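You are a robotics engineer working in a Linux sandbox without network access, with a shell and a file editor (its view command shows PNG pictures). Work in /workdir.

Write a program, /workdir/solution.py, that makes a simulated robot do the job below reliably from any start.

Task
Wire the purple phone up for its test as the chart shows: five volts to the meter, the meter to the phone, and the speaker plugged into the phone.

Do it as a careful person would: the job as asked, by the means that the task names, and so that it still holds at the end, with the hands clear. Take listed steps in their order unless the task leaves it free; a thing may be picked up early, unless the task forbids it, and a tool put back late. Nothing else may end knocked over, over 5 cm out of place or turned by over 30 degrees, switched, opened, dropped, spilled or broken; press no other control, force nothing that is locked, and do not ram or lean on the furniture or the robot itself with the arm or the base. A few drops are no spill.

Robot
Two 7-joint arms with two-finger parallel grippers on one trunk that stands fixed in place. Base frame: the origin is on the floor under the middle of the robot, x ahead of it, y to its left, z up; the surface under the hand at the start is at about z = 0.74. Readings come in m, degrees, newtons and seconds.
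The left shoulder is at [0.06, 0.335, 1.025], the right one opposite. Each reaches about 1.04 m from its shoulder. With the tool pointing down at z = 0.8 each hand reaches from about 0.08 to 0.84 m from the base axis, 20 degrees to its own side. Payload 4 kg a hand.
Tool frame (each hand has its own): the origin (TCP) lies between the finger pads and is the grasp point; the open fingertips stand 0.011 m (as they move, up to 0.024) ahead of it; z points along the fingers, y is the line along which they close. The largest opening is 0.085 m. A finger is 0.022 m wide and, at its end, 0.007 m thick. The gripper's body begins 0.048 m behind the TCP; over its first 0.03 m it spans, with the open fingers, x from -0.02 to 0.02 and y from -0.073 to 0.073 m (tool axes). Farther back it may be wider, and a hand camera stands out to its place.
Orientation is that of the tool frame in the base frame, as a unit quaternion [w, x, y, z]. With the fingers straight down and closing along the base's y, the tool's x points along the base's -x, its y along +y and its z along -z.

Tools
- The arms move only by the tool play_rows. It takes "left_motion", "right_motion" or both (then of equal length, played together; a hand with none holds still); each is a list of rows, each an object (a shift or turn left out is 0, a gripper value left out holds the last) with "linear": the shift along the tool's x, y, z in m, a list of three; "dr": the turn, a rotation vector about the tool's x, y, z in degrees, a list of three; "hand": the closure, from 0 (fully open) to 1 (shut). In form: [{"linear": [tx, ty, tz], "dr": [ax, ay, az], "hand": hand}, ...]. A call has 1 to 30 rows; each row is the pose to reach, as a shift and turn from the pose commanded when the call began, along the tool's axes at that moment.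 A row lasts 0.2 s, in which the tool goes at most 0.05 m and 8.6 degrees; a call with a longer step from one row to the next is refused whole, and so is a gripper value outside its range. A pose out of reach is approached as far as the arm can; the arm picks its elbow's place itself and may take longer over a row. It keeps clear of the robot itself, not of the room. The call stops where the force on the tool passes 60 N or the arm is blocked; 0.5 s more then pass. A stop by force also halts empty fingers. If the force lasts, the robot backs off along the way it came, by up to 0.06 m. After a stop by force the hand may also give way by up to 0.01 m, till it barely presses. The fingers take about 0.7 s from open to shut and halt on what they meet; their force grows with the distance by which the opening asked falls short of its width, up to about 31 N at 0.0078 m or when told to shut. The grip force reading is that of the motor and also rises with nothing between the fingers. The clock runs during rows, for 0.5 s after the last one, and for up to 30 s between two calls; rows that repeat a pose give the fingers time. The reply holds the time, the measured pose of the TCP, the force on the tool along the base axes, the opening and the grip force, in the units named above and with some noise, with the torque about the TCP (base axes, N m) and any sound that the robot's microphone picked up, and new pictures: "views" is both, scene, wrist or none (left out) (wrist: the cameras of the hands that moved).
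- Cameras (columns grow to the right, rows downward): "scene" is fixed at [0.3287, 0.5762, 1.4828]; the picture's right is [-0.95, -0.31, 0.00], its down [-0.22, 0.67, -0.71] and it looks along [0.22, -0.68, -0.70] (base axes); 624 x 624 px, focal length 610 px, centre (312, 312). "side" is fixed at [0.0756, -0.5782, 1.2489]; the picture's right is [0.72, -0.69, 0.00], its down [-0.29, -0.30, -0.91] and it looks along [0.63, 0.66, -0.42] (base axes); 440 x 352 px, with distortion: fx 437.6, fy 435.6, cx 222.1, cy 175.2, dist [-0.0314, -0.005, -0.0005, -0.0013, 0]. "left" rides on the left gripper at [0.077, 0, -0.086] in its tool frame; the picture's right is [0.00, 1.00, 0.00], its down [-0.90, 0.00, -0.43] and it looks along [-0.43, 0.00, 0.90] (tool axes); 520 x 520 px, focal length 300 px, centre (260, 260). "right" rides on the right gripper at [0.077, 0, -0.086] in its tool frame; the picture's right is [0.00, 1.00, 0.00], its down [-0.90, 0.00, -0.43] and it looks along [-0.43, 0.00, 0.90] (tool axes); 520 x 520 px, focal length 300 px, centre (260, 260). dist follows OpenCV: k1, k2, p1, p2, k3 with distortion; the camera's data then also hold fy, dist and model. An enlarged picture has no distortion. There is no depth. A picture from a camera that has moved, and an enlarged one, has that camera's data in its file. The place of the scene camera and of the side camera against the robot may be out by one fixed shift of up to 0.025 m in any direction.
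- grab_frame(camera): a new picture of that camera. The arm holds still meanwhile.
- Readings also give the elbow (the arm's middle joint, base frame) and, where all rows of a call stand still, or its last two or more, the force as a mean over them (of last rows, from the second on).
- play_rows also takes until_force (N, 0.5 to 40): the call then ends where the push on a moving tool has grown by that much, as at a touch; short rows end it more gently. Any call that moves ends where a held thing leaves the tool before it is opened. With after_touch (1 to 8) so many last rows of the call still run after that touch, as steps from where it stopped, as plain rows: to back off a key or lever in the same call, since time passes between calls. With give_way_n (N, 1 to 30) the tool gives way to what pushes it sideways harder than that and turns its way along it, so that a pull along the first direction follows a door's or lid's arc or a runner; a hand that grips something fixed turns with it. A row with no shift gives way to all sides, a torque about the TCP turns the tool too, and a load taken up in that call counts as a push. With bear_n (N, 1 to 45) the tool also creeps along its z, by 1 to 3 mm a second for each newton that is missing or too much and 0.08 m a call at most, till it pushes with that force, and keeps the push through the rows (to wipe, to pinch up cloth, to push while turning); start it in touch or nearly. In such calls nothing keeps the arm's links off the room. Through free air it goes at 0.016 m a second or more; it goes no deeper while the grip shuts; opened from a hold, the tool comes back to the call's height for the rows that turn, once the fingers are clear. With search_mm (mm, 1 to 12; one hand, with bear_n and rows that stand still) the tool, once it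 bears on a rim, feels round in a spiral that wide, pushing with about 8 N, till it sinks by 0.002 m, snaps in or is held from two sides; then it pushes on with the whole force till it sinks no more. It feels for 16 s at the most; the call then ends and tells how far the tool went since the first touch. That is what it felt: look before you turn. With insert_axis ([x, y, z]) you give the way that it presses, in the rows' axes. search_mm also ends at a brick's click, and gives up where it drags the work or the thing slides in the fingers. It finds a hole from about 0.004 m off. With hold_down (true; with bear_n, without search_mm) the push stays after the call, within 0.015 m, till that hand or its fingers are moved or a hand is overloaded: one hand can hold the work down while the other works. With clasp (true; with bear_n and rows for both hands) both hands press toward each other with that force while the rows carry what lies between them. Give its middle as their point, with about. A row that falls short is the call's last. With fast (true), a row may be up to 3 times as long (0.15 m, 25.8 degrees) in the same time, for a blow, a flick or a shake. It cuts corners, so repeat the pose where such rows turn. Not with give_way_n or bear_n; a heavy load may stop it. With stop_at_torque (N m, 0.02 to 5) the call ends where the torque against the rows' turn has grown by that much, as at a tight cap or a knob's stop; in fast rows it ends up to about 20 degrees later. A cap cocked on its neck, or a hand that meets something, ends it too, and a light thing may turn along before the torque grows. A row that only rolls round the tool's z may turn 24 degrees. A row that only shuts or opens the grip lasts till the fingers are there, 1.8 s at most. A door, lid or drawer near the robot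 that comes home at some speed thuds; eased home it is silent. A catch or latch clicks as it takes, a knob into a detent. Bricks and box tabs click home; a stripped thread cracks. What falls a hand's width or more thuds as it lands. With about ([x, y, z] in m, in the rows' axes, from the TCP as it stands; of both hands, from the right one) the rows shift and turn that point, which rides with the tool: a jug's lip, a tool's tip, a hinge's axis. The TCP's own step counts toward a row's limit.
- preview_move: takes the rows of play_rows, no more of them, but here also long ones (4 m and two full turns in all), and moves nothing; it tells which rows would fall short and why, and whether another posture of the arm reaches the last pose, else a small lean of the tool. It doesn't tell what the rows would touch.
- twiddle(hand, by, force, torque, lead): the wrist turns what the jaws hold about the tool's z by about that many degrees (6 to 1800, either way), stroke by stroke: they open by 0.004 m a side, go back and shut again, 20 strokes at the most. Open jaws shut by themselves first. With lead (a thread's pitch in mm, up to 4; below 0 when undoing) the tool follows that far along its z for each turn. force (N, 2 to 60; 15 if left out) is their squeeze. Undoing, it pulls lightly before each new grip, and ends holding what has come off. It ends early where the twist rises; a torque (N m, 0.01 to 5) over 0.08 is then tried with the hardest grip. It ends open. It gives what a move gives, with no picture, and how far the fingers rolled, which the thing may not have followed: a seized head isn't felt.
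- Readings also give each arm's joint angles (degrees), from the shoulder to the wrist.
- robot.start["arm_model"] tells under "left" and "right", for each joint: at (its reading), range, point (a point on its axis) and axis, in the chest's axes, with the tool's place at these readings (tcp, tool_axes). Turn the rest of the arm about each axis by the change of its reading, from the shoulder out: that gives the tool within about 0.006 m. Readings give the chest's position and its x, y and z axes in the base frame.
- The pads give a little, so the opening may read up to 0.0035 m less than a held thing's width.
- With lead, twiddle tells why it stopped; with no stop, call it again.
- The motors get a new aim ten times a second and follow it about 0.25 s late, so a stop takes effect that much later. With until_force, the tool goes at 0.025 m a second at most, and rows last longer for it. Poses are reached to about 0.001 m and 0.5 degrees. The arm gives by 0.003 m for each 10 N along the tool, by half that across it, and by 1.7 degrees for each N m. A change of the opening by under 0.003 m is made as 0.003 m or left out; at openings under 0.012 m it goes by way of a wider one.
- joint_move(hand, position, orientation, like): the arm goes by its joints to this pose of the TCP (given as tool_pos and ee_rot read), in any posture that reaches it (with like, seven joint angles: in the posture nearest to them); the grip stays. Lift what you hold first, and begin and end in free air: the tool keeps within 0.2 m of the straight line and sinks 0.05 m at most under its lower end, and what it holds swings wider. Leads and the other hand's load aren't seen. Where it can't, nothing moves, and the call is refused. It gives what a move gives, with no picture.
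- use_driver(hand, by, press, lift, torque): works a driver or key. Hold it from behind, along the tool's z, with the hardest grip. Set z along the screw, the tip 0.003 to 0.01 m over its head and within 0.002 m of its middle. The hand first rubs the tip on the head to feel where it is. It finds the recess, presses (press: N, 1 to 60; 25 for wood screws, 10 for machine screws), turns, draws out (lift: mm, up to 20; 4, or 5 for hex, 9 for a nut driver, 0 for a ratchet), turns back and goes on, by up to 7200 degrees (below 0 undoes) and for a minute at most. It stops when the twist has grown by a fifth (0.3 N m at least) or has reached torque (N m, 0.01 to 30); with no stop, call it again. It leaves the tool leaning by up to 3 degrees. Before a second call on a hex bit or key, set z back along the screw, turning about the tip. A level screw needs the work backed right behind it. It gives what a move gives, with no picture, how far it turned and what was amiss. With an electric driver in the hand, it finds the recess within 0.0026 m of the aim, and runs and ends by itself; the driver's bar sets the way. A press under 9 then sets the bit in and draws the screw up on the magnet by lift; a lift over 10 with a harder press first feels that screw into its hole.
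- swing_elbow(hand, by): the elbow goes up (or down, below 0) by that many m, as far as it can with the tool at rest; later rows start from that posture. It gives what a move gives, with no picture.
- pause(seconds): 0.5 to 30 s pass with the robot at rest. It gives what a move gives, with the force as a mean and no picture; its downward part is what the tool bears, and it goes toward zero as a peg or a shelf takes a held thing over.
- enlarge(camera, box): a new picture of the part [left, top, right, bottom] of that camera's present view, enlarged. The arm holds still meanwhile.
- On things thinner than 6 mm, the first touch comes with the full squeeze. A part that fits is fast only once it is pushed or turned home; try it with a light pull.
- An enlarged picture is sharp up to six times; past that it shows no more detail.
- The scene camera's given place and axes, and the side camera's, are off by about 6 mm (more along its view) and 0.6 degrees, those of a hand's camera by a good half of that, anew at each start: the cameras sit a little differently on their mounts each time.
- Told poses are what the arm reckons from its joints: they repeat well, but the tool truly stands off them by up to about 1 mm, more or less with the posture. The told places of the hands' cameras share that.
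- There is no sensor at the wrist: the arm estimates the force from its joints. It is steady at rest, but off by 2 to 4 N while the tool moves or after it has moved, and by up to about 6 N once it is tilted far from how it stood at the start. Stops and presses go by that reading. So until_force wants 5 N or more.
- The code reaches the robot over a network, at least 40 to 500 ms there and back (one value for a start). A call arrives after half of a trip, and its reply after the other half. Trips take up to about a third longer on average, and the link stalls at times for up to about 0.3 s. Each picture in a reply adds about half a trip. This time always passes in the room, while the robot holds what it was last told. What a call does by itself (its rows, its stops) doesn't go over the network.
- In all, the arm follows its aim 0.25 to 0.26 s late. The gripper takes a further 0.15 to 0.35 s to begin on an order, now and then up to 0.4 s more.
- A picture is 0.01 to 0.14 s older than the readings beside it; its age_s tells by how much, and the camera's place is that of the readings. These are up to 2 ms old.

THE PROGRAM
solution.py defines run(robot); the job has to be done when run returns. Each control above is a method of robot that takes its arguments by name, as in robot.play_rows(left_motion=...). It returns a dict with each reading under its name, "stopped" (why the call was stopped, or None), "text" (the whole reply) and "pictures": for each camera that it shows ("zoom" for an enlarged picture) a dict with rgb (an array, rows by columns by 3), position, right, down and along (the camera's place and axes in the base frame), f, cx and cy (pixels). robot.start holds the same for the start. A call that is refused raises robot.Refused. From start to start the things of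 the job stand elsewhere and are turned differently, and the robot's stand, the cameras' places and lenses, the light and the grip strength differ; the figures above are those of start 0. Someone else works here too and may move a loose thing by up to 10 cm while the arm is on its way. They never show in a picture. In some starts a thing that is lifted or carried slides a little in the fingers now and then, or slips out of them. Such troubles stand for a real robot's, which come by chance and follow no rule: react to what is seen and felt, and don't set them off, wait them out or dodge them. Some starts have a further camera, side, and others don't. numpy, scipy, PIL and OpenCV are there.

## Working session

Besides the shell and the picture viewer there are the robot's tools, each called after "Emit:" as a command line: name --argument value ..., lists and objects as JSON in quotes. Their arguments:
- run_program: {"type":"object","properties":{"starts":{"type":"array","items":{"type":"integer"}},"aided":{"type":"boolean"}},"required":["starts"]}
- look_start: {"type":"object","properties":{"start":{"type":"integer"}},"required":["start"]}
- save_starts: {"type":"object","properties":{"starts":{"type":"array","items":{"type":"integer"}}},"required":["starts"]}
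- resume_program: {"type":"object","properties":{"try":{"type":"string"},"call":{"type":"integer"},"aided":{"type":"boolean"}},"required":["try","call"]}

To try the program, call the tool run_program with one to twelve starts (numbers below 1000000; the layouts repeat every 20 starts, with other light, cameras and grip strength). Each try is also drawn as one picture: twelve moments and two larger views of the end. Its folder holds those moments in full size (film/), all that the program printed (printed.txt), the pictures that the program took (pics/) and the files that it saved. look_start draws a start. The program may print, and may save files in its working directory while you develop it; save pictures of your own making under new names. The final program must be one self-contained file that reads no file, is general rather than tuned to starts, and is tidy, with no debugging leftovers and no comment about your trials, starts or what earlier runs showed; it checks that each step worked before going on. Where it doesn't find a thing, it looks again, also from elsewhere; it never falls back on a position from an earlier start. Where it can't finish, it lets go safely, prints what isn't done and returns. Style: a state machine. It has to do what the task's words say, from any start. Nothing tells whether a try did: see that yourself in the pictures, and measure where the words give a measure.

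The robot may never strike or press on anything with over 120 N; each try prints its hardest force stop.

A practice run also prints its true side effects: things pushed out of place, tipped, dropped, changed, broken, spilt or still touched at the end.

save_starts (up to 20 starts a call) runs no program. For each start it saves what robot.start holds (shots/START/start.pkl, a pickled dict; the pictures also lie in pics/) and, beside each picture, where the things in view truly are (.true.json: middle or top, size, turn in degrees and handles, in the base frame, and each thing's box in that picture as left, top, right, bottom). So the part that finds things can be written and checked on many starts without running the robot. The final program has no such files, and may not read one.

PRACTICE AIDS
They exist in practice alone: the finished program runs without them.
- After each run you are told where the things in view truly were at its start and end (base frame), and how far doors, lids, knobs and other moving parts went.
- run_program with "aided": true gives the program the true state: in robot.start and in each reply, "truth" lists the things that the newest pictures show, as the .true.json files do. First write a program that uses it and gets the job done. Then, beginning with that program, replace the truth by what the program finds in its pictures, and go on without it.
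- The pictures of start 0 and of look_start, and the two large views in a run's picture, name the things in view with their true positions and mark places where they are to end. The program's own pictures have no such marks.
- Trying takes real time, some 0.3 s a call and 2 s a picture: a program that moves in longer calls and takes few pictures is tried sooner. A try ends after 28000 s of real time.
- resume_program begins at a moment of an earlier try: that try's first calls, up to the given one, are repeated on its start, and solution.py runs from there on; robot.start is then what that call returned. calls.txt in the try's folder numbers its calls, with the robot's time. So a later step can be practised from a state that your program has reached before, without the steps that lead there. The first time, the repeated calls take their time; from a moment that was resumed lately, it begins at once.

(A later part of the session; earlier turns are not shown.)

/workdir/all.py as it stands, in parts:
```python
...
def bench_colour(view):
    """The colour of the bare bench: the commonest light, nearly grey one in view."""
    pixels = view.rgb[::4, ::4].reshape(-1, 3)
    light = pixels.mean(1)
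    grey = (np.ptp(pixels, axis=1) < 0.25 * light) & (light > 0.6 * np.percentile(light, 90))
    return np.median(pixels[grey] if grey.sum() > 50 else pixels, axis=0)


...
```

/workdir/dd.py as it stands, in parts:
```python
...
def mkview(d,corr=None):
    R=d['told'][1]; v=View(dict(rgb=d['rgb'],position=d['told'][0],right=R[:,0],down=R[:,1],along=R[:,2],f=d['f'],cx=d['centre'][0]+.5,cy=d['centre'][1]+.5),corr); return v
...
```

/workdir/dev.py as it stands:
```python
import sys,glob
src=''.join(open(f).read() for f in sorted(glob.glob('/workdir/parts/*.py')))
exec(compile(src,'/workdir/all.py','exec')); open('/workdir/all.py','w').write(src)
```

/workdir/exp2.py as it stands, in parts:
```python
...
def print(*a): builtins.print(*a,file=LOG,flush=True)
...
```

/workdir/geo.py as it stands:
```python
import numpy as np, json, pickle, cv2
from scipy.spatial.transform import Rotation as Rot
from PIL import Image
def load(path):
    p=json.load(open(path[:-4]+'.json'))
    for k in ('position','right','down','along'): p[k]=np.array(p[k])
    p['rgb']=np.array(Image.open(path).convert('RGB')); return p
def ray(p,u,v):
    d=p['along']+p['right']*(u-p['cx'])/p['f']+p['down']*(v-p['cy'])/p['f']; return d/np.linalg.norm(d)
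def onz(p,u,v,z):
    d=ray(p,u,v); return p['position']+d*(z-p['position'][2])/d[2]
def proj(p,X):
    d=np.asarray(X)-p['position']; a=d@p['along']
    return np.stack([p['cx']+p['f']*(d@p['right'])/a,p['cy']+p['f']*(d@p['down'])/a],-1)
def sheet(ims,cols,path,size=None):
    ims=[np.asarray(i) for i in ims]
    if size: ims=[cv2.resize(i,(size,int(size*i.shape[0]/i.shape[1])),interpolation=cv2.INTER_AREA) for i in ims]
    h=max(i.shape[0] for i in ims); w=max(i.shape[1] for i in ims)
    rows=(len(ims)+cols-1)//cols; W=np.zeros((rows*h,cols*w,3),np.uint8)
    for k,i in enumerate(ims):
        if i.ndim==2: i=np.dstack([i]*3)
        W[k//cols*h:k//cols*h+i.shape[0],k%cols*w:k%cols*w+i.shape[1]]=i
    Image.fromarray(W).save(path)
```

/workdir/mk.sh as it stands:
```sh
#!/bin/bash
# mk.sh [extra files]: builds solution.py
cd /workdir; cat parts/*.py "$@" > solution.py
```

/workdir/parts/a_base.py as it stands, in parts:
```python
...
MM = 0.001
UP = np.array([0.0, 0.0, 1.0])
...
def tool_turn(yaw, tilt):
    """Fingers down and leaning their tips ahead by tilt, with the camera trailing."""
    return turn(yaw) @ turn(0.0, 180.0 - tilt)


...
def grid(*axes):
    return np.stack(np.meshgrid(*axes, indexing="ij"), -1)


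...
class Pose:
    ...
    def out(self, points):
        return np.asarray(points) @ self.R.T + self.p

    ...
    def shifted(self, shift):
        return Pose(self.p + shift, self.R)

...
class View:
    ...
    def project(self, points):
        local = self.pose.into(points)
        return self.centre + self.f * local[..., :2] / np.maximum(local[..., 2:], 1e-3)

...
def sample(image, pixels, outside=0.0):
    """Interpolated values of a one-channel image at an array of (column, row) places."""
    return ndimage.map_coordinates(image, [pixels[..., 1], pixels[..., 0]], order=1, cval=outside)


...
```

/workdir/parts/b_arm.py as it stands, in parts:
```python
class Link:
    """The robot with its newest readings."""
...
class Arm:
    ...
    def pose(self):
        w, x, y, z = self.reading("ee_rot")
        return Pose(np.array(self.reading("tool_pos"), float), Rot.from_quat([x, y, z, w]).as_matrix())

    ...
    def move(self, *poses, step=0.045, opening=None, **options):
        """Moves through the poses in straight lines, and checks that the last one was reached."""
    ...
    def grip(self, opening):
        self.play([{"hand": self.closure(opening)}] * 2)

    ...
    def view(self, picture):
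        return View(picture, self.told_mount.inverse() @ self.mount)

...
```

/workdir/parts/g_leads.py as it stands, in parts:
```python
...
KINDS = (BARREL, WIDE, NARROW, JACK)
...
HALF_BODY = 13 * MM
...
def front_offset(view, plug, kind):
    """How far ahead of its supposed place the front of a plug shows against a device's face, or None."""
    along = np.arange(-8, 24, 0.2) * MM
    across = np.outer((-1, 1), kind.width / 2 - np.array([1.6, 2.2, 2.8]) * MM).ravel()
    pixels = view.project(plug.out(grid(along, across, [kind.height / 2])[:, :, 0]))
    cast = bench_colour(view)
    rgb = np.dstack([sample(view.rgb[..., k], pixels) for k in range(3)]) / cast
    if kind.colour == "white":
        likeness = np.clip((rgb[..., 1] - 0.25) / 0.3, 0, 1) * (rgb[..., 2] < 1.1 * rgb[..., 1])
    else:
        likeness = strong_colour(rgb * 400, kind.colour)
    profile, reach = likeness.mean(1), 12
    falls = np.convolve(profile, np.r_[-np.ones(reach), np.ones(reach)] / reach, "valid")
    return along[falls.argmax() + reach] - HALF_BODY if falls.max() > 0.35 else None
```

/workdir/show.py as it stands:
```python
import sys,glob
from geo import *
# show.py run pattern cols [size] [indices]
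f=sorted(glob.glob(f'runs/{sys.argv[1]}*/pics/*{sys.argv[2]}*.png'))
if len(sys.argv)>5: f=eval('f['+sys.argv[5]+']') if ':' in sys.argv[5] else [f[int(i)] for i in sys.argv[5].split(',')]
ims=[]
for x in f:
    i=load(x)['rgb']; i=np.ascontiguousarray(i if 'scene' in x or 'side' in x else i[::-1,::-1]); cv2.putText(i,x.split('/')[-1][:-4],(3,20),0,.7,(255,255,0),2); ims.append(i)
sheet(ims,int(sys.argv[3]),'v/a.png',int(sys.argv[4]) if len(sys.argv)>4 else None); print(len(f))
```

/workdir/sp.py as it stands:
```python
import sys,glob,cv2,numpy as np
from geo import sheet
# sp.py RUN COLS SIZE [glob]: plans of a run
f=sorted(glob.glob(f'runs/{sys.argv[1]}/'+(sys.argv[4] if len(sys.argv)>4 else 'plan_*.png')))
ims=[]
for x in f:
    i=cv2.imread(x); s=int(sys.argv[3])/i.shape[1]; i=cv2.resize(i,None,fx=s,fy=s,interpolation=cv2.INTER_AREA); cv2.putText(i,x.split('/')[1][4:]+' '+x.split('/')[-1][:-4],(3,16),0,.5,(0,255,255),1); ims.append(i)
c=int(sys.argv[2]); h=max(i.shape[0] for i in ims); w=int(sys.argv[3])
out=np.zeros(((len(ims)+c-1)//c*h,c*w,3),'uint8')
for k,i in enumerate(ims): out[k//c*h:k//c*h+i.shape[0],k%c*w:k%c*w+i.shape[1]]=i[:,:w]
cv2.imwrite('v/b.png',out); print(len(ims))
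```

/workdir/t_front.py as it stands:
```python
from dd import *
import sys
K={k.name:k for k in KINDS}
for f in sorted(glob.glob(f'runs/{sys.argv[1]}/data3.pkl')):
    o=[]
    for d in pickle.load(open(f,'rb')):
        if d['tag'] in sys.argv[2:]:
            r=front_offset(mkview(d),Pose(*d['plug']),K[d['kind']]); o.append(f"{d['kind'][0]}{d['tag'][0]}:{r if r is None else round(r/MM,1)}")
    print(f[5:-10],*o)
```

```bash
cd /workdir && cat > t_prof.py <<'E'
from dd import *
import sys
K={k.name:k for k in KINDS}
rows=[]
for f in sorted(glob.glob(f'runs/{sys.argv[1]}/data3.pkl')):
    for d in pickle.load(open(f,'rb')):
        if d['tag'] in sys.argv[2:]:
            v=mkview(d); kind=K[d['kind']]; P=Pose(*d['plug'])
            along=np.arange(-14,28,.1)*MM; across=np.arange(-9,9,.15)*MM
            px=v.project(P.out(grid(along,across,[kind.height/2])[:,:,0]))
            im=np.dstack([sample(v.rgb[...,k],px) for k in range(3)])[::-1].clip(0,255).astype('uint8').copy()
            r=front_offset(v,P,kind)
            cv2.line(im,(0,150),(8,150),(255,255,0),1)
            if r is not None: y=int(150-r/MM*10); cv2.line(im,(100,y),(119,y),(0,255,255),2)
            cv2.putText(im,f[14:16]+d['tag'][:4],(2,14),0,.5,(255,255,0),1); rows.append(im)
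c=13; rows+=[rows[0]*0]*(-len(rows)%c)
o=np.vstack([np.hstack(rows[k:k+c]) for k in range(0,len(rows),c)])[...,::-1]
if len(o)>1000: o=cv2.resize(o,(o.shape[1],1000),interpolation=cv2.INTER_AREA)
cv2.imwrite('v/a.png',o)
E
python3 - <<'E'
s=open('/workdir/parts/g_leads.py').read()
i=s.index('    cast = bench_colour(view)\n    rgb = np.dstack')
s=s[:i]+'''    red, green, blue = (sample(view.rgb[..., k], pixels).mean(1) / level for k, level in enumerate(bench_colour(view)))
    strength = {"red": red - np.maximum(green, blue), "green": green - np.maximum(red, blue),
                "white": green - 2 * np.maximum(blue - green, 0)}[kind.colour]
    before, after = np.convolve(strength.clip(0), np.ones(10) / 10, "valid"), 12
    falls = (before[:-after] - before[after:]) / (before[:-after] + 0.1)
    return along[falls.argmax() + 10] - HALF_BODY if falls.max() > 0.25 else None
'''
open('/workdir/parts/g_leads.py','w').write(s)
E
python3 t_front.py '015*' near released; python3 t_prof.py '015*' near released
```

```text
015_start60 bn:-0.2 br:-1.6 bn:-0.8 br:-1.2 wn:0.2 wr:-1.8 nn:8.6 nr:-1.2 jn:0.8 jr:-1.2
015_start65 bn:-0.2 br:-1.8 bn:-0.4 br:-2.2 nn:-0.2 nr:-1.2 wn:-0.6 wr:-0.4
015_start68
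```

View /workdir/v/a.png

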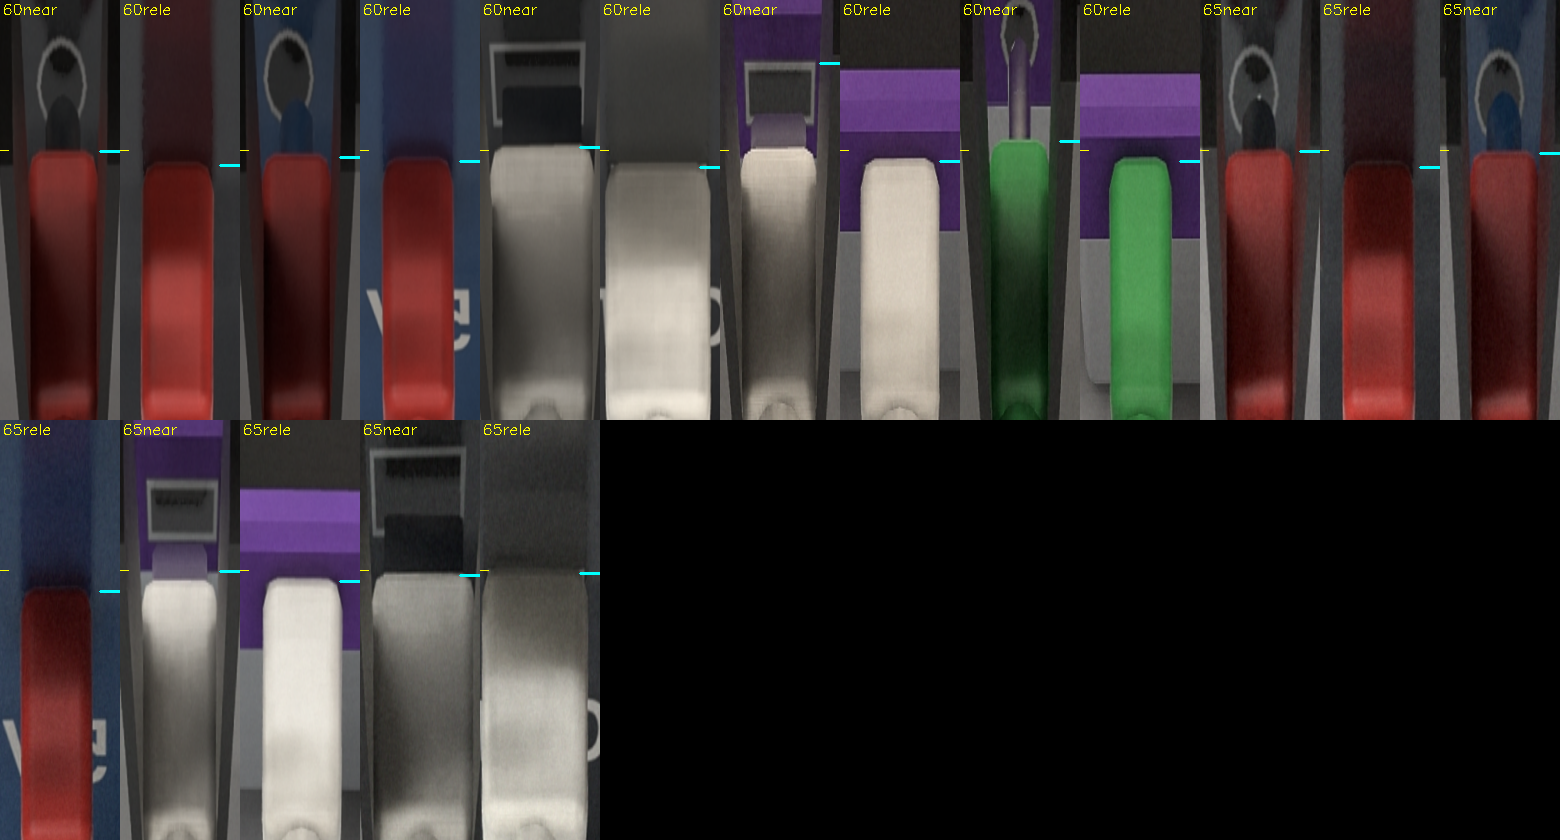

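```bash
cd /workdir && python3 - <<'E'
s=open('/workdir/parts/g_leads.py').read()
i=s.index('    before, after = np.convolve')
s=s[:i]+'''    runs = np.lib.stride_tricks.sliding_window_view(strength.clip(0), 26)
    before, after = np.minimum(runs[:, :12].mean(1), runs[:, 12:18].mean(1)), runs[:, 20:].mean(1)
    falls = (before - after) / (before + 0.1)
    edges = runs[:, 15:18].mean(1) - runs[:, 20:23].mean(1)
    best = (edges * (falls > 0.8 * falls.max())).argmax()
    return along[best + 19] - HALF_BODY if falls.max() > 0.2 else None
'''
s=s.replace("across = np.outer((-1, 1), kind.width / 2 - np.array([1.6, 2.2, 2.8]) * MM).ravel()","across = np.linspace(-2.5, 2.5, 11) * MM")
open('/workdir/parts/g_leads.py','w').write(s)
E
python3 t_front.py '015*' near released; ./mk.sh dbg.py
cat > lg.sh <<'E'
#!/bin/bash
# lg.sh RUNGLOB: short log
for d in runs/$1; do echo "== $d"; grep -v '   push\|truth\|^---\|^touch\|^grip\|  rest\|^refined\|^heights' $d/log.txt | sed 's/array(//g; s/\])/]/g; s/  */ /g; s/lead to the //' | cut -c1-${2:-150}; done
E
chmod +x lg.sh
```

```text
015_start60 bn:0.0 br:-1.4 bn:-0.4 br:-1.0 wn:0.4 wr:-1.4 nn:0.6 nr:-1.0 jn:1.0 jr:-1.0
015_start65 bn:0.0 br:-1.6 bn:-0.2 br:-2.0 nn:-1.0 nr:-1.0 wn:-0.2 wr:-9.6
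015_start68
```

Emit:
run_program --starts '[61,62,67,68]' --aided true

```text
start 61: the program ran to its end; ended at 711 s after 427 calls; force stops 0; side effects: none; picture: runs/016_start61/film.png
truly, at the start (base frame, m): red lead middle [0.482, 0.136, 0.746]; red barrel plug middle [0.573, 0.147, 0.745], turned -115.0 degrees; red barrel plug middle [0.53, 0.056, 0.745], turned -115.0 degrees; white lead middle [0.378, 0.154, 0.742]; wide white plug middle [0.471, 0.177, 0.744], turned -109.0 degrees; narrow white plug middle [0.435, 0.078, 0.744], turned -109.0 degrees; green lead middle [0.447, -0.164, 0.743]; green jack plug middle [0.499, -0.118, 0.745], turned -94.0 degrees; yellow foam pad middle [0.376, -0.35, 0.744], turned -87.0 degrees; silver pressure plate middle [0.541, -0.347, 0.745], turned -89.0 degrees; green rubber bed middle [0.377, -0.444, 0.744], turned -91.0 degrees
truly, at the end (base frame, m): red lead middle [0.463, 0.153, 0.779]; red barrel plug middle [0.54, 0.199, 0.782], turned -89.0 degrees; red barrel plug middle [0.541, 0.107, 0.783], turned -89.0 degrees; white lead middle [0.463, 0.002, 0.775]; wide white plug middle [0.541, 0.059, 0.782], turned -90.0 degrees; narrow white plug middle [0.542, -0.05, 0.782], turned -89.0 degrees; green lead middle [0.469, -0.134, 0.756]; green jack plug middle [0.546, -0.08, 0.782], turned -89.0 degrees; yellow foam pad middle [0.376, -0.35, 0.744], turned -87.0 degrees; green rubber bed middle [0.377, -0.444, 0.744], turned -91.0 degrees; silver pressure plate middle [0.541, -0.347, 0.745], turned -89.0 degrees; gold phone body middle [0.542, -0.442, 0.744], turned -88.0 degrees; screen press middle [0.468, -0.563, 0.775], turned -89.0 degrees
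Setback: the narrow plug doesn't sit in the fingers as it was taken.
Setback: the right arm stopped in row 8 (right hand): the held thing left the tool; the commanded pose is now the measured one.
Setback: the narrow plug doesn't sit in the fingers as it was taken.
All five plugs are home.

start 62: the program ran to its end; ended at 583 s after 366 calls; force stops 0; side effects: none; picture: runs/016_start62/film.png
truly, at the start (base frame, m): red lead middle [0.476, 0.094, 0.742]; red barrel plug middle [0.568, 0.098, 0.745], turned -122.0 degrees; red barrel plug middle [0.517, 0.011, 0.745], turned -118.0 degrees; white lead middle [0.482, 0.084, 0.744]; wide white plug middle [0.525, 0.181, 0.745], turned -54.0 degrees; narrow white plug middle [0.579, 0.049, 0.744], turned -75.0 degrees; green lead middle [0.551, -0.156, 0.743]; green jack plug middle [0.605, -0.096, 0.745], turned -97.0 degrees; yellow foam pad middle [0.465, -0.352, 0.744], turned -91.0 degrees; silver pressure plate middle [0.63, -0.361, 0.745], turned -93.0 degrees
truly, at the end (base frame, m): red lead middle [0.588, 0.147, 0.773]; red barrel plug middle [0.667, 0.184, 0.782], turned -93.0 degrees; red barrel plug middle [0.661, 0.092, 0.782], turned -93.0 degrees; white lead middle [0.577, -0.006, 0.771]; wide white plug middle [0.659, 0.044, 0.782], turned -93.0 degrees; narrow white plug middle [0.651, -0.065, 0.782], turned -92.0 degrees; green lead middle [0.573, -0.146, 0.756]; green jack plug middle [0.654, -0.095, 0.782], turned -93.0 degrees; yellow foam pad middle [0.465, -0.352, 0.744], turned -91.0 degrees; green rubber bed middle [0.46, -0.447, 0.744], turned -95.0 degrees; screen press middle [0.543, -0.572, 0.775], turned -93.0 degrees; silver pressure plate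 middle [0.63, -0.361, 0.745], turned -93.0 degrees; gold phone body middle [0.625, -0.456, 0.744], turned -92.0 degrees
Setback: the narrow plug doesn't sit in the fingers as it was taken.
All five plugs are home.

start 67: the program ran to its end; ended at 360 s after 248 calls; force stops 0; side effects: none; picture: runs/016_start67/film.png
truly, at the start (base frame, m): red lead middle [0.444, 0.074, 0.742]; red barrel plug middle [0.467, 0.164, 0.745], turned -47.0 degrees; red barrel plug middle [0.535, 0.09, 0.745], turned -47.0 degrees; white lead middle [0.602, -0.15, 0.742]; wide white plug middle [0.645, -0.065, 0.744], turned -60.0 degrees; narrow white plug middle [0.696, -0.156, 0.744], turned -60.0 degrees; green lead middle [0.571, -0.219, 0.744]; green jack plug middle [0.597, -0.15, 0.745], turned -84.0 degrees; yellow foam pad middle [0.542, -0.423, 0.744], turned -76.0 degrees
truly, at the end (base frame, m): red lead middle [0.534, 0.086, 0.773]; red barrel plug middle [0.601, 0.146, 0.782], turned -78.0 degrees; red barrel plug middle [0.619, 0.056, 0.782], turned -78.0 degrees; white lead middle [0.562, -0.06, 0.779]; wide white plug middle [0.629, 0.009, 0.782], turned -79.0 degrees; narrow white plug middle [0.649, -0.098, 0.784], turned -79.0 degrees; green lead middle [0.594, -0.197, 0.755]; green jack plug middle [0.659, -0.126, 0.782], turned -79.0 degrees; yellow foam pad middle [0.542, -0.423, 0.744], turned -76.0 degrees; green rubber bed middle [0.561, -0.516, 0.744], turned -80.0 degrees
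All five plugs are home.

start 68: the program ran to its end; ended at 582 s after 398 calls; force stops 0; side effects: none; picture: runs/016_start68/film.png
truly, at the start (base frame, m): red lead middle [0.598, 0.2, 0.742]; red barrel plug middle [0.669, 0.26, 0.745], turned -83.0 degrees; red barrel plug middle [0.681, 0.16, 0.745], turned -83.0 degrees; white lead middle [0.537, 0.082, 0.742]; wide white plug middle [0.632, 0.083, 0.744], turned -123.0 degrees; narrow white plug middle [0.574, -0.005, 0.744], turned -123.0 degrees; green lead middle [0.559, -0.153, 0.743]; green jack plug middle [0.617, -0.099, 0.745], turned -106.0 degrees; yellow foam pad middle [0.45, -0.338, 0.744], turned -99.0 degrees; silver pressure plate middle [0.612, -0.369, 0.745], turned -101.0 degrees; green rubber bed middle [0.433, -0.431, 0.744], turned -103.0 degrees
truly, at the end (base frame, m): red lead middle [0.635, 0.136, 0.773]; red barrel plug middle [0.72, 0.167, 0.782], turned -100.0 degrees; red barrel plug middle [0.703, 0.076, 0.782], turned -101.0 degrees; white lead middle [0.607, -0.01, 0.773]; wide white plug middle [0.694, 0.029, 0.782], turned -101.0 degrees; narrow white plug middle [0.673, -0.078, 0.782], turned -100.0 degrees; green lead middle [0.584, -0.148, 0.756]; green jack plug middle [0.671, -0.108, 0.782], turned -101.0 degrees; green rubber bed middle [0.433, -0.431, 0.744], turned -103.0 degrees; yellow foam pad middle [0.45, -0.338, 0.744], turned -99.0 degrees; screen press middle [0.499, -0.566, 0.775], turned -101.0 degrees; gold phone body middle [0.595, -0.462, 0.744], turned -100.0 degrees; silver pressure plate middle [0.612, -0.369, 0.745], turned -101.0 degrees
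Setback: the narrow plug doesn't sit in the fingers as it was taken.
Setback: the narrow plug doesn't sit in the fingers as it was taken.
All five plugs are home.
```

```bash
cd /workdir && ./lg.sh '016_start6[12]' 130 | grep -v 'way.*0.0 0.0 False' ; python3 sp.py '016_start61' 5 310
```

```text
== runs/016_start61
way red white 0.0 4.4 True
relay white 86 168 right 0 25 [-215. 85.] [-221. -82.] -95 -85
way red white 0.0 0.0 True
relay red 80 158 right 0 25 [-107. 68.] [-226. 118.] -103 -87
way red white 0.0 4.0 True
relay red 80 158 right 0 25 [-231. 107.] [-226. 118.] -94 -87
way red white 0.0 5.0 True
relay white 83 166 right 0 25 [-236. -77.] [-221. -88.] -60 -90
plugs [('barrel', 0.9, [-141., 18.], -24), ('barrel', 0.79, [-108., 132.], -12)]
 try red meter's IN left 10 4.0 18
slid 0.0
 gap barrel 0.6
plugs [('barrel', 0.81, [-98., 136.], 36)]
 try red supply's 5 V left 10 3.6 20
slid 0.4
 gap barrel 1.0
plugs [('wide', 0.89, [-163., 48.], 61), ('narrow', 0.79, [-111., -81.], 39)]
 try white meter's OUT left 10 4.5 24
slid 0.0
 gap wide 1.2
plugs [('narrow', 0.83, [ -80., -108.], -8)]
 try white phone's USB right 10 4.8 39
slid 3.6
SETBACK the narrow plug doesn't sit in the fingers as it was taken
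plugs [('narrow', 0.84, [ -72., -133.], -14)]
 try white phone's USB right 10 4.9 38
SETBACK the right arm stopped in row 8 (right hand): the held thing left the tool; the commanded pose is now the measured one
relay white -30 149 left 0 25 [ -85. -126.] [-157. -124.] -2 -33
relay white -30 151 left 0 25 [-150. -122.] [-157. -124.] -41 -33
relay white -30 151 left 0 25 [-153. -120.] [-157. -124.] -41 -33
relay white -30 152 left 0 25 [-152. -121.] [-157. -124.] -44 -33
relay white -30 151 left 0 25 [-153. -120.] [-157. -124.] -44 -33
relay white -30 151 left 0 25 [-152. -120.] [-157. -124.] -41 -33
plugs [('narrow', 0.92, [-123., -149.], -44)]
 try white phone's USB right 10 4.6 34
slid 3.6
SETBACK the narrow plug doesn't sit in the fingers as it was taken
plugs [('narrow', 0.93, [ -69., -135.], -13)]
 try white phone's USB right 10 4.4 38
slid 0.8
 gap narrow 0.6
plugs [('jack', 0.85, [ -59., -200.], -6)]
 try speaker's phone's jack right 10 4.1 32
slid 1.2
 gap jack 1.0
 gap barrel 1.2
 gap barrel 0.8
 gap wide 1.6
 gap narrow 0.6
 gap jack 1.0
== runs/016_start62
swivel 67.20663683932698
way red white 6.0 0.0 True
relay white 134 164 left 0 25 [-133. -36.] [-149. -133.] 15 -3
way red white 9.1 0.0 True
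relay red 77 157 left 0 25 [-231. 38.] [-206. 134.] 63 81
way red white 3.9 0.0 True
relay white 98 166 right 0 25 [-183. -35.] [-194. -106.] -69 -62
way red white 0.0 0.0 True
relay red 77 156 left 0 25 [-226. 130.] [-226. 122.] 59 84
plugs [('barrel', 0.93, [-210., -20.], -76), ('barrel', 0.91, [-152., 64.], -76)]
 try red meter's IN left 10 0.0 -23
 try red meter's IN right 10 0.0 9
 try red supply's 5 V left 10 4.0 -40
 try red supply's 5 V right 10 4.0 -7
 try red meter's IN left 18 0.0 -27
 try red meter's IN right 18 0.0 11
 try red supply's 5 V left 18 4.0 -46
 try red supply's 5 V right 18 4.0 -7
relay green 29 172 right 0 25 [-106. -162.] [-156. -173.] -4 32
plugs [('barrel', 0.93, [-210., -20.], -76), ('barrel', 0.91, [-152., 65.], -76)]
 try red meter's IN left 10 0.0 -23
 try red meter's IN right 10 0.0 10
 try red supply's 5 V left 10 3.9 -40
 try red supply's 5 V right 10 3.9 -7
 try red meter's IN left 18 0.0 -27
 try red meter's IN right 18 0.0 11
 try red supply's 5 V left 18 3.9 -46
 try red supply's 5 V right 18 3.9 -7
relay green 29 171 right 0 25 [-158. -173.] [-156. -173.] -151 -148
plugs [('barrel', 0.93, [-210., -20.], -76), ('barrel', 0.91, [-152., 64.], -76)]
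 try red meter's IN left 10 0.0 -24
 try red meter's IN right 10 0.0 10
 try red supply's 5 V left 10 4.0 -40
 try red supply's 5 V right 10 4.0 -7
 try red meter's IN left 18 0.0 -28
 try red meter's IN right 18 0.0 11
 try red supply's 5 V left 18 4.0 -46
 try red supply's 5 V right 18 4.0 -7
relay red 77 156 left 0 25 [-228. 120.] [-226. 122.] 65 84
plugs [('barrel', 0.94, [-214., 7.], -60), ('barrel', 0.92, [-175., 70.], -79)]
 try red meter's IN left 10 4.2 -6
 try red meter's IN right 10 4.2 10
slid -0.6
 gap barrel 0.6
plugs [('barrel', 0.88, [-120., 88.], 36)]
 try red supply's 5 V left 10 3.9 36
slid 0.6
 gap barrel 1.2
plugs [('wide', 0.85, [-121., 37.], 41), ('narrow', 0.82, [ -87., -122.], 15)]
 try white meter's OUT left 10 -12.0 34
 try white meter's OUT right 10 -12.0 18
 try white phone's USB right 10 5.3 41
slid 3.0
SETBACK the narrow plug doesn't sit in the fingers as it was taken
plugs [('wide', 0.83, [-118., 32.], 41), ('narrow', 0.57, [ -74., -133.], 5)]
 try white meter's OUT left 10 -11.7 34
 try white meter's OUT right 10 -11.7 18
 try white phone's USB right 10 4.7 39
slid -0.4
 gap narrow -0.4
plugs [('wide', 0.84, [-112., 31.], 55)]
 try white meter's OUT left 10 -11.7 30
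 try white meter's OUT right 10 -11.7 1
 try white meter's OUT left 18 -11.7 27
 try white meter's OUT right 18 -11.7 7
relay white 29 149 right 0 25 [-139. -8.] [-156. -33.] -128 -151
plugs [('wide', 0.8, [-117., -5.], 44)]
 try white meter's OUT left 10 4.9 31
slid 0.8
 gap wide 9.4
 gap wide 0.6
swivel -32.79643411557483
plugs [('jack', 0.82, [-124., -147.], 31)]
 try speaker's phone's jack right 10 4.1 27
slid -0.4
 gap jack 0.6
 gap barrel 0.6
 gap barrel 0.8
 gap wide 0.6
 gap narrow 0.8
 gap jack -0.0
18
```

View /workdir/v/b.png

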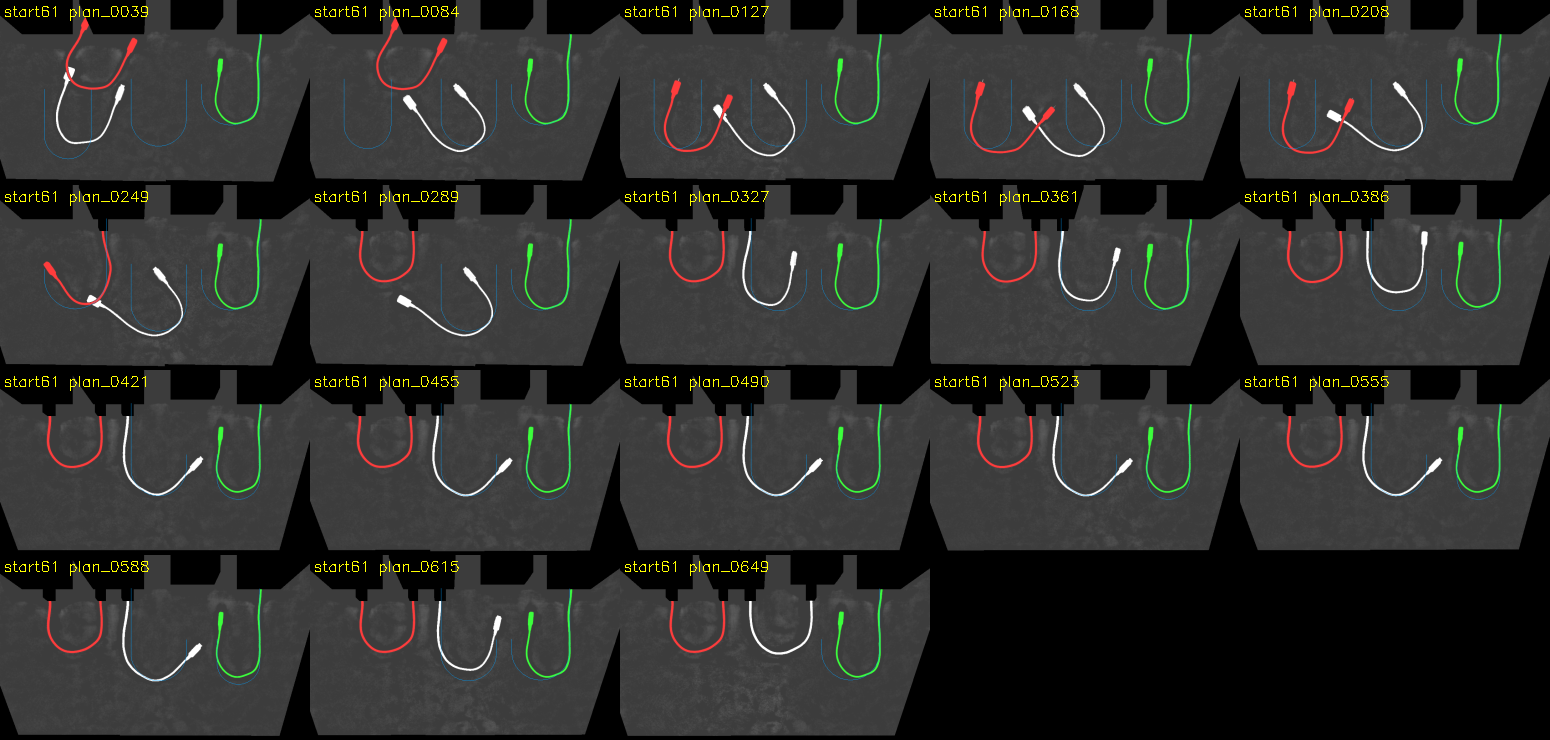

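```bash
cd /workdir && grep -n -m12 -A3 'relay' runs/016_start61/log.txt | head -12; sed -n 36,56p runs/016_start61/calls.txt | tr '\n' ';'; cat > exp5.py <<'E'

def note(*a): pass
def run(robot):
    link=Link(robot)
    class A(Arm):
        def __init__(s): s.link,s.name=link,'right'
    arm=A(); P0=arm.pose; print(P0.p,arm.opening)
    def snap():
        robot.enlarge(camera='scene',box=[120,130,480,490])
    for h in (.06,.10,.14,.17,.20):
        arm.move(P0.shifted(UP*h),step=.02); snap()
    G=Pose(np.array([.555-.225,.083-.08,P0.p[2]+.002]),tool_turn(-89,0))
    for h in (.19,.15,.12,.08,.04,0):
        arm.move(G.shifted([.7*min(h,.16),0,h]),step=.02); snap()
    arm.grip(.015); arm.move(arm.pose.shifted(UP*.15)); snap()
E
cat parts/a_base.py parts/b_arm.py exp5.py > solution.py
```

```text
6:relay white 86 168 right 0 25 [-215.   85.] [-221.  -82.] -95 -85
7:--- relay 39.2
8-refined [-0.   0.4  0. ] 1
9-touch 0.29 True [ 0.2 -1.3  0.2]
10-grip 0.0032 26.9
--
13:relay red 80 158 right 0 25 [-107.   68.] [-226.  118.] -103 -87
14:--- relay 84.6
15-refined [-0.   0.5  0. ] 1
16-touch -0.1 True [-0.6  0.5  2. ]
17-grip 0.0032 26.8
--
36 51.2 s play_rows;37 52.1 s play_rows;38 55.6 s play_rows;39 56.5 s play_rows;40 58.0 s play_rows;41 74.0 s play_rows;42 75.5 s play_rows;43 76.8 s play_rows;44 78.2 s play_rows;45 81.5 s play_rows;46 84.6 s play_rows;47 84.8 s enlarge;48 85.0 s enlarge;49 89.3 s play_rows;50 95.0 s play_rows;51 95.2 s enlarge;52 96.4 s play_rows;53 97.4 s play_rows;54 98.3 s play_rows;55 101.9 s play_rows;56 102.8 s play_rows;
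```

Emit:
resume_program --try "016_start61" --call 40

```text
start 61: the program ran to its end; ended at 80 s after 25 calls; force stops 0; side effects: none; picture: runs/017_start61/film.png
truly, at the start (base frame, m): red lead middle [0.482, 0.136, 0.746]; red barrel plug middle [0.573, 0.147, 0.745], turned -115.0 degrees; red barrel plug middle [0.53, 0.056, 0.745], turned -115.0 degrees; white lead middle [0.378, 0.154, 0.742]; wide white plug middle [0.471, 0.177, 0.744], turned -109.0 degrees; narrow white plug middle [0.435, 0.078, 0.744], turned -109.0 degrees; green lead middle [0.447, -0.164, 0.743]; green jack plug middle [0.499, -0.118, 0.745], turned -94.0 degrees; yellow foam pad middle [0.376, -0.35, 0.744], turned -87.0 degrees; silver pressure plate middle [0.541, -0.347, 0.745], turned -89.0 degrees; green rubber bed middle [0.377, -0.444, 0.744], turned -91.0 degrees
truly, at the end (base frame, m): red lead middle [0.482, 0.136, 0.744]; red barrel plug middle [0.573, 0.147, 0.745], turned -115.0 degrees; red barrel plug middle [0.53, 0.056, 0.745], turned -115.0 degrees; white lead middle [0.368, 0.003, 0.742]; wide white plug middle [0.454, 0.046, 0.744], turned -102.0 degrees; narrow white plug middle [0.437, -0.057, 0.744], turned -91.0 degrees; green lead middle [0.447, -0.164, 0.743]; green jack plug middle [0.499, -0.118, 0.745], turned -94.0 degrees; yellow foam pad middle [0.376, -0.35, 0.744], turned -87.0 degrees; silver pressure plate middle [0.541, -0.347, 0.745], turned -89.0 degrees
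[0.3374 0.164  0.7644] 0.0032
```

```bash
cd /workdir && python3 show.py 017 zoom 4 330 -12:
```

```text
12
```

View /workdir/v/a.png

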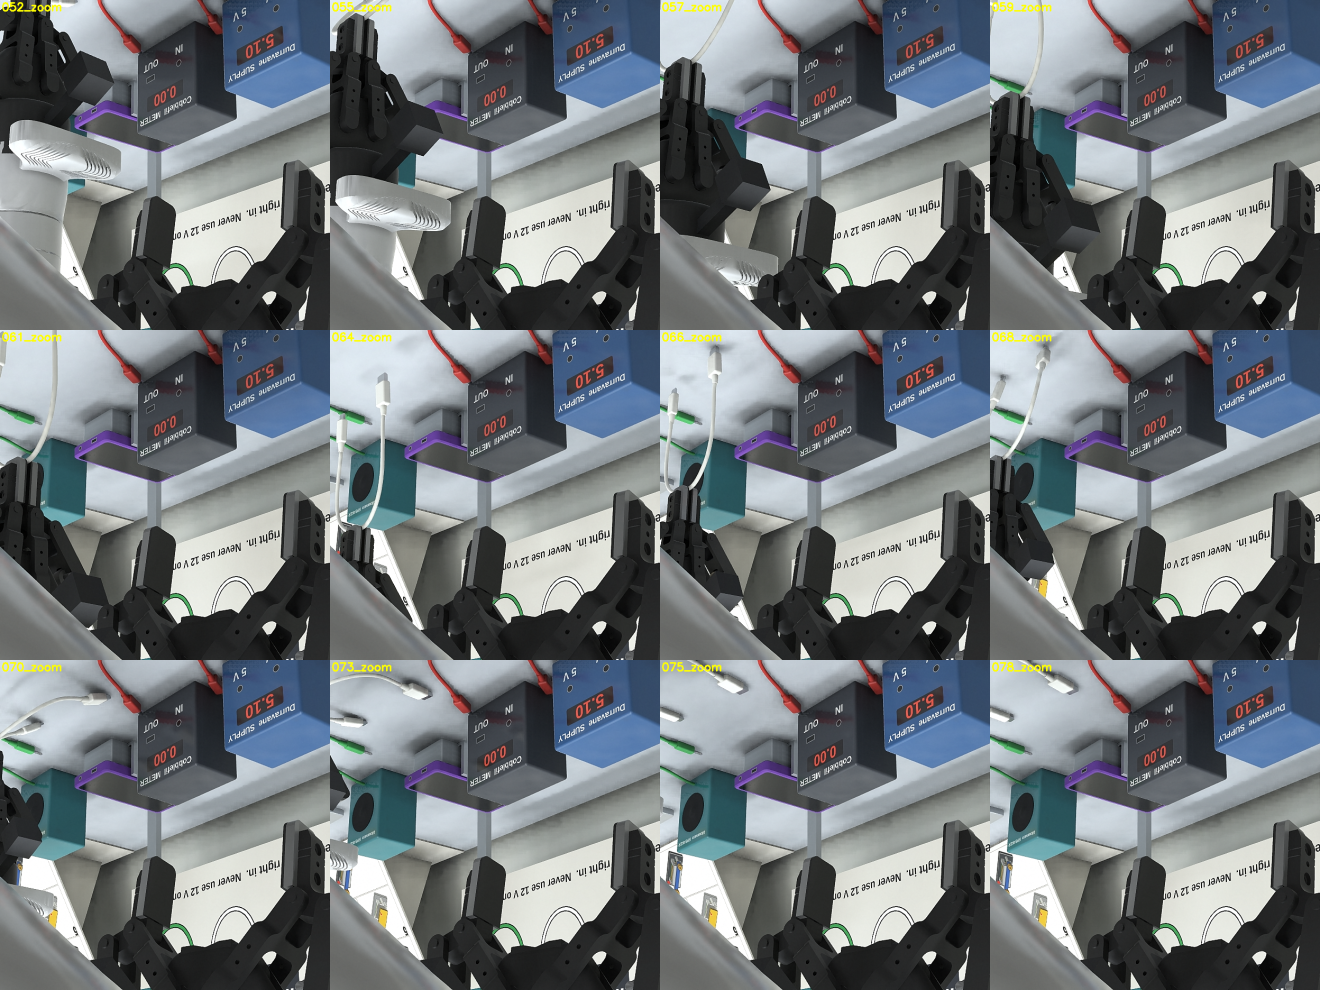

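```bash
cd /workdir && sed -i "s/if d\['tag'\] in sys.argv\[2:\]:/if d['tag'] in sys.argv[2:] and d['kind'] in ('wide','narrow'):/" t_prof.py && python3 t_prof.py '016*' carried released; grep -A1 '^slid' runs/016_start6[18]/log.txt | grep -v '^--' | cut -c10-80 | paste - - 
```

```text
start61/log.txt:slid 0.0	start61/log.txt-   truth carried [ 1.  -0.3  2.4] 0 84
start61/log.txt:slid 0.4	start61/log.txt-   truth carried [0.9 0.  0.6] 1 90
start61/log.txt:slid 0.0	start61/log.txt-   truth carried [2.1 0.1 0.3] 0 95
start61/log.txt:slid 3.6	start61/log.txt-   truth carried [1.9 0.  0.5] 0 90
start61/log.txt:slid 3.6	start61/log.txt-   truth carried [1.1 0.1 0.6] 0 90
start61/log.txt:slid 0.8	start61/log.txt-   truth carried [ 2.  -0.2  1.1] 0 90
start61/log.txt:slid 1.2	start61/log.txt-   truth carried [ 1.  -0.1  1.1] 0 90
start68/log.txt:slid -0.6	start68/log.txt-   truth carried [ 0.2  0.7 -0.3] 0 90
start68/log.txt:slid -0.2	start68/log.txt-   truth carried [0.6 0.9 0.2] 1 90
start68/log.txt:slid -0.2	start68/log.txt-   truth carried [1.6 1.1 0.1] 1 90
start68/log.txt:slid 3.4	start68/log.txt-   truth carried [0.6 0.1 0.7] 0 90
start68/log.txt:slid 5.8	start68/log.txt-   truth carried [ 2.2 -0.3  0.9] 0 90
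start68/log.txt:slid 3.2	start68/log.txt-   truth carried [ 1.2 -0.1  1.1] 0 90
start68/log.txt:slid -0.2	start68/log.txt-   truth carried [0.3 0.2 0.3] 0 90
```

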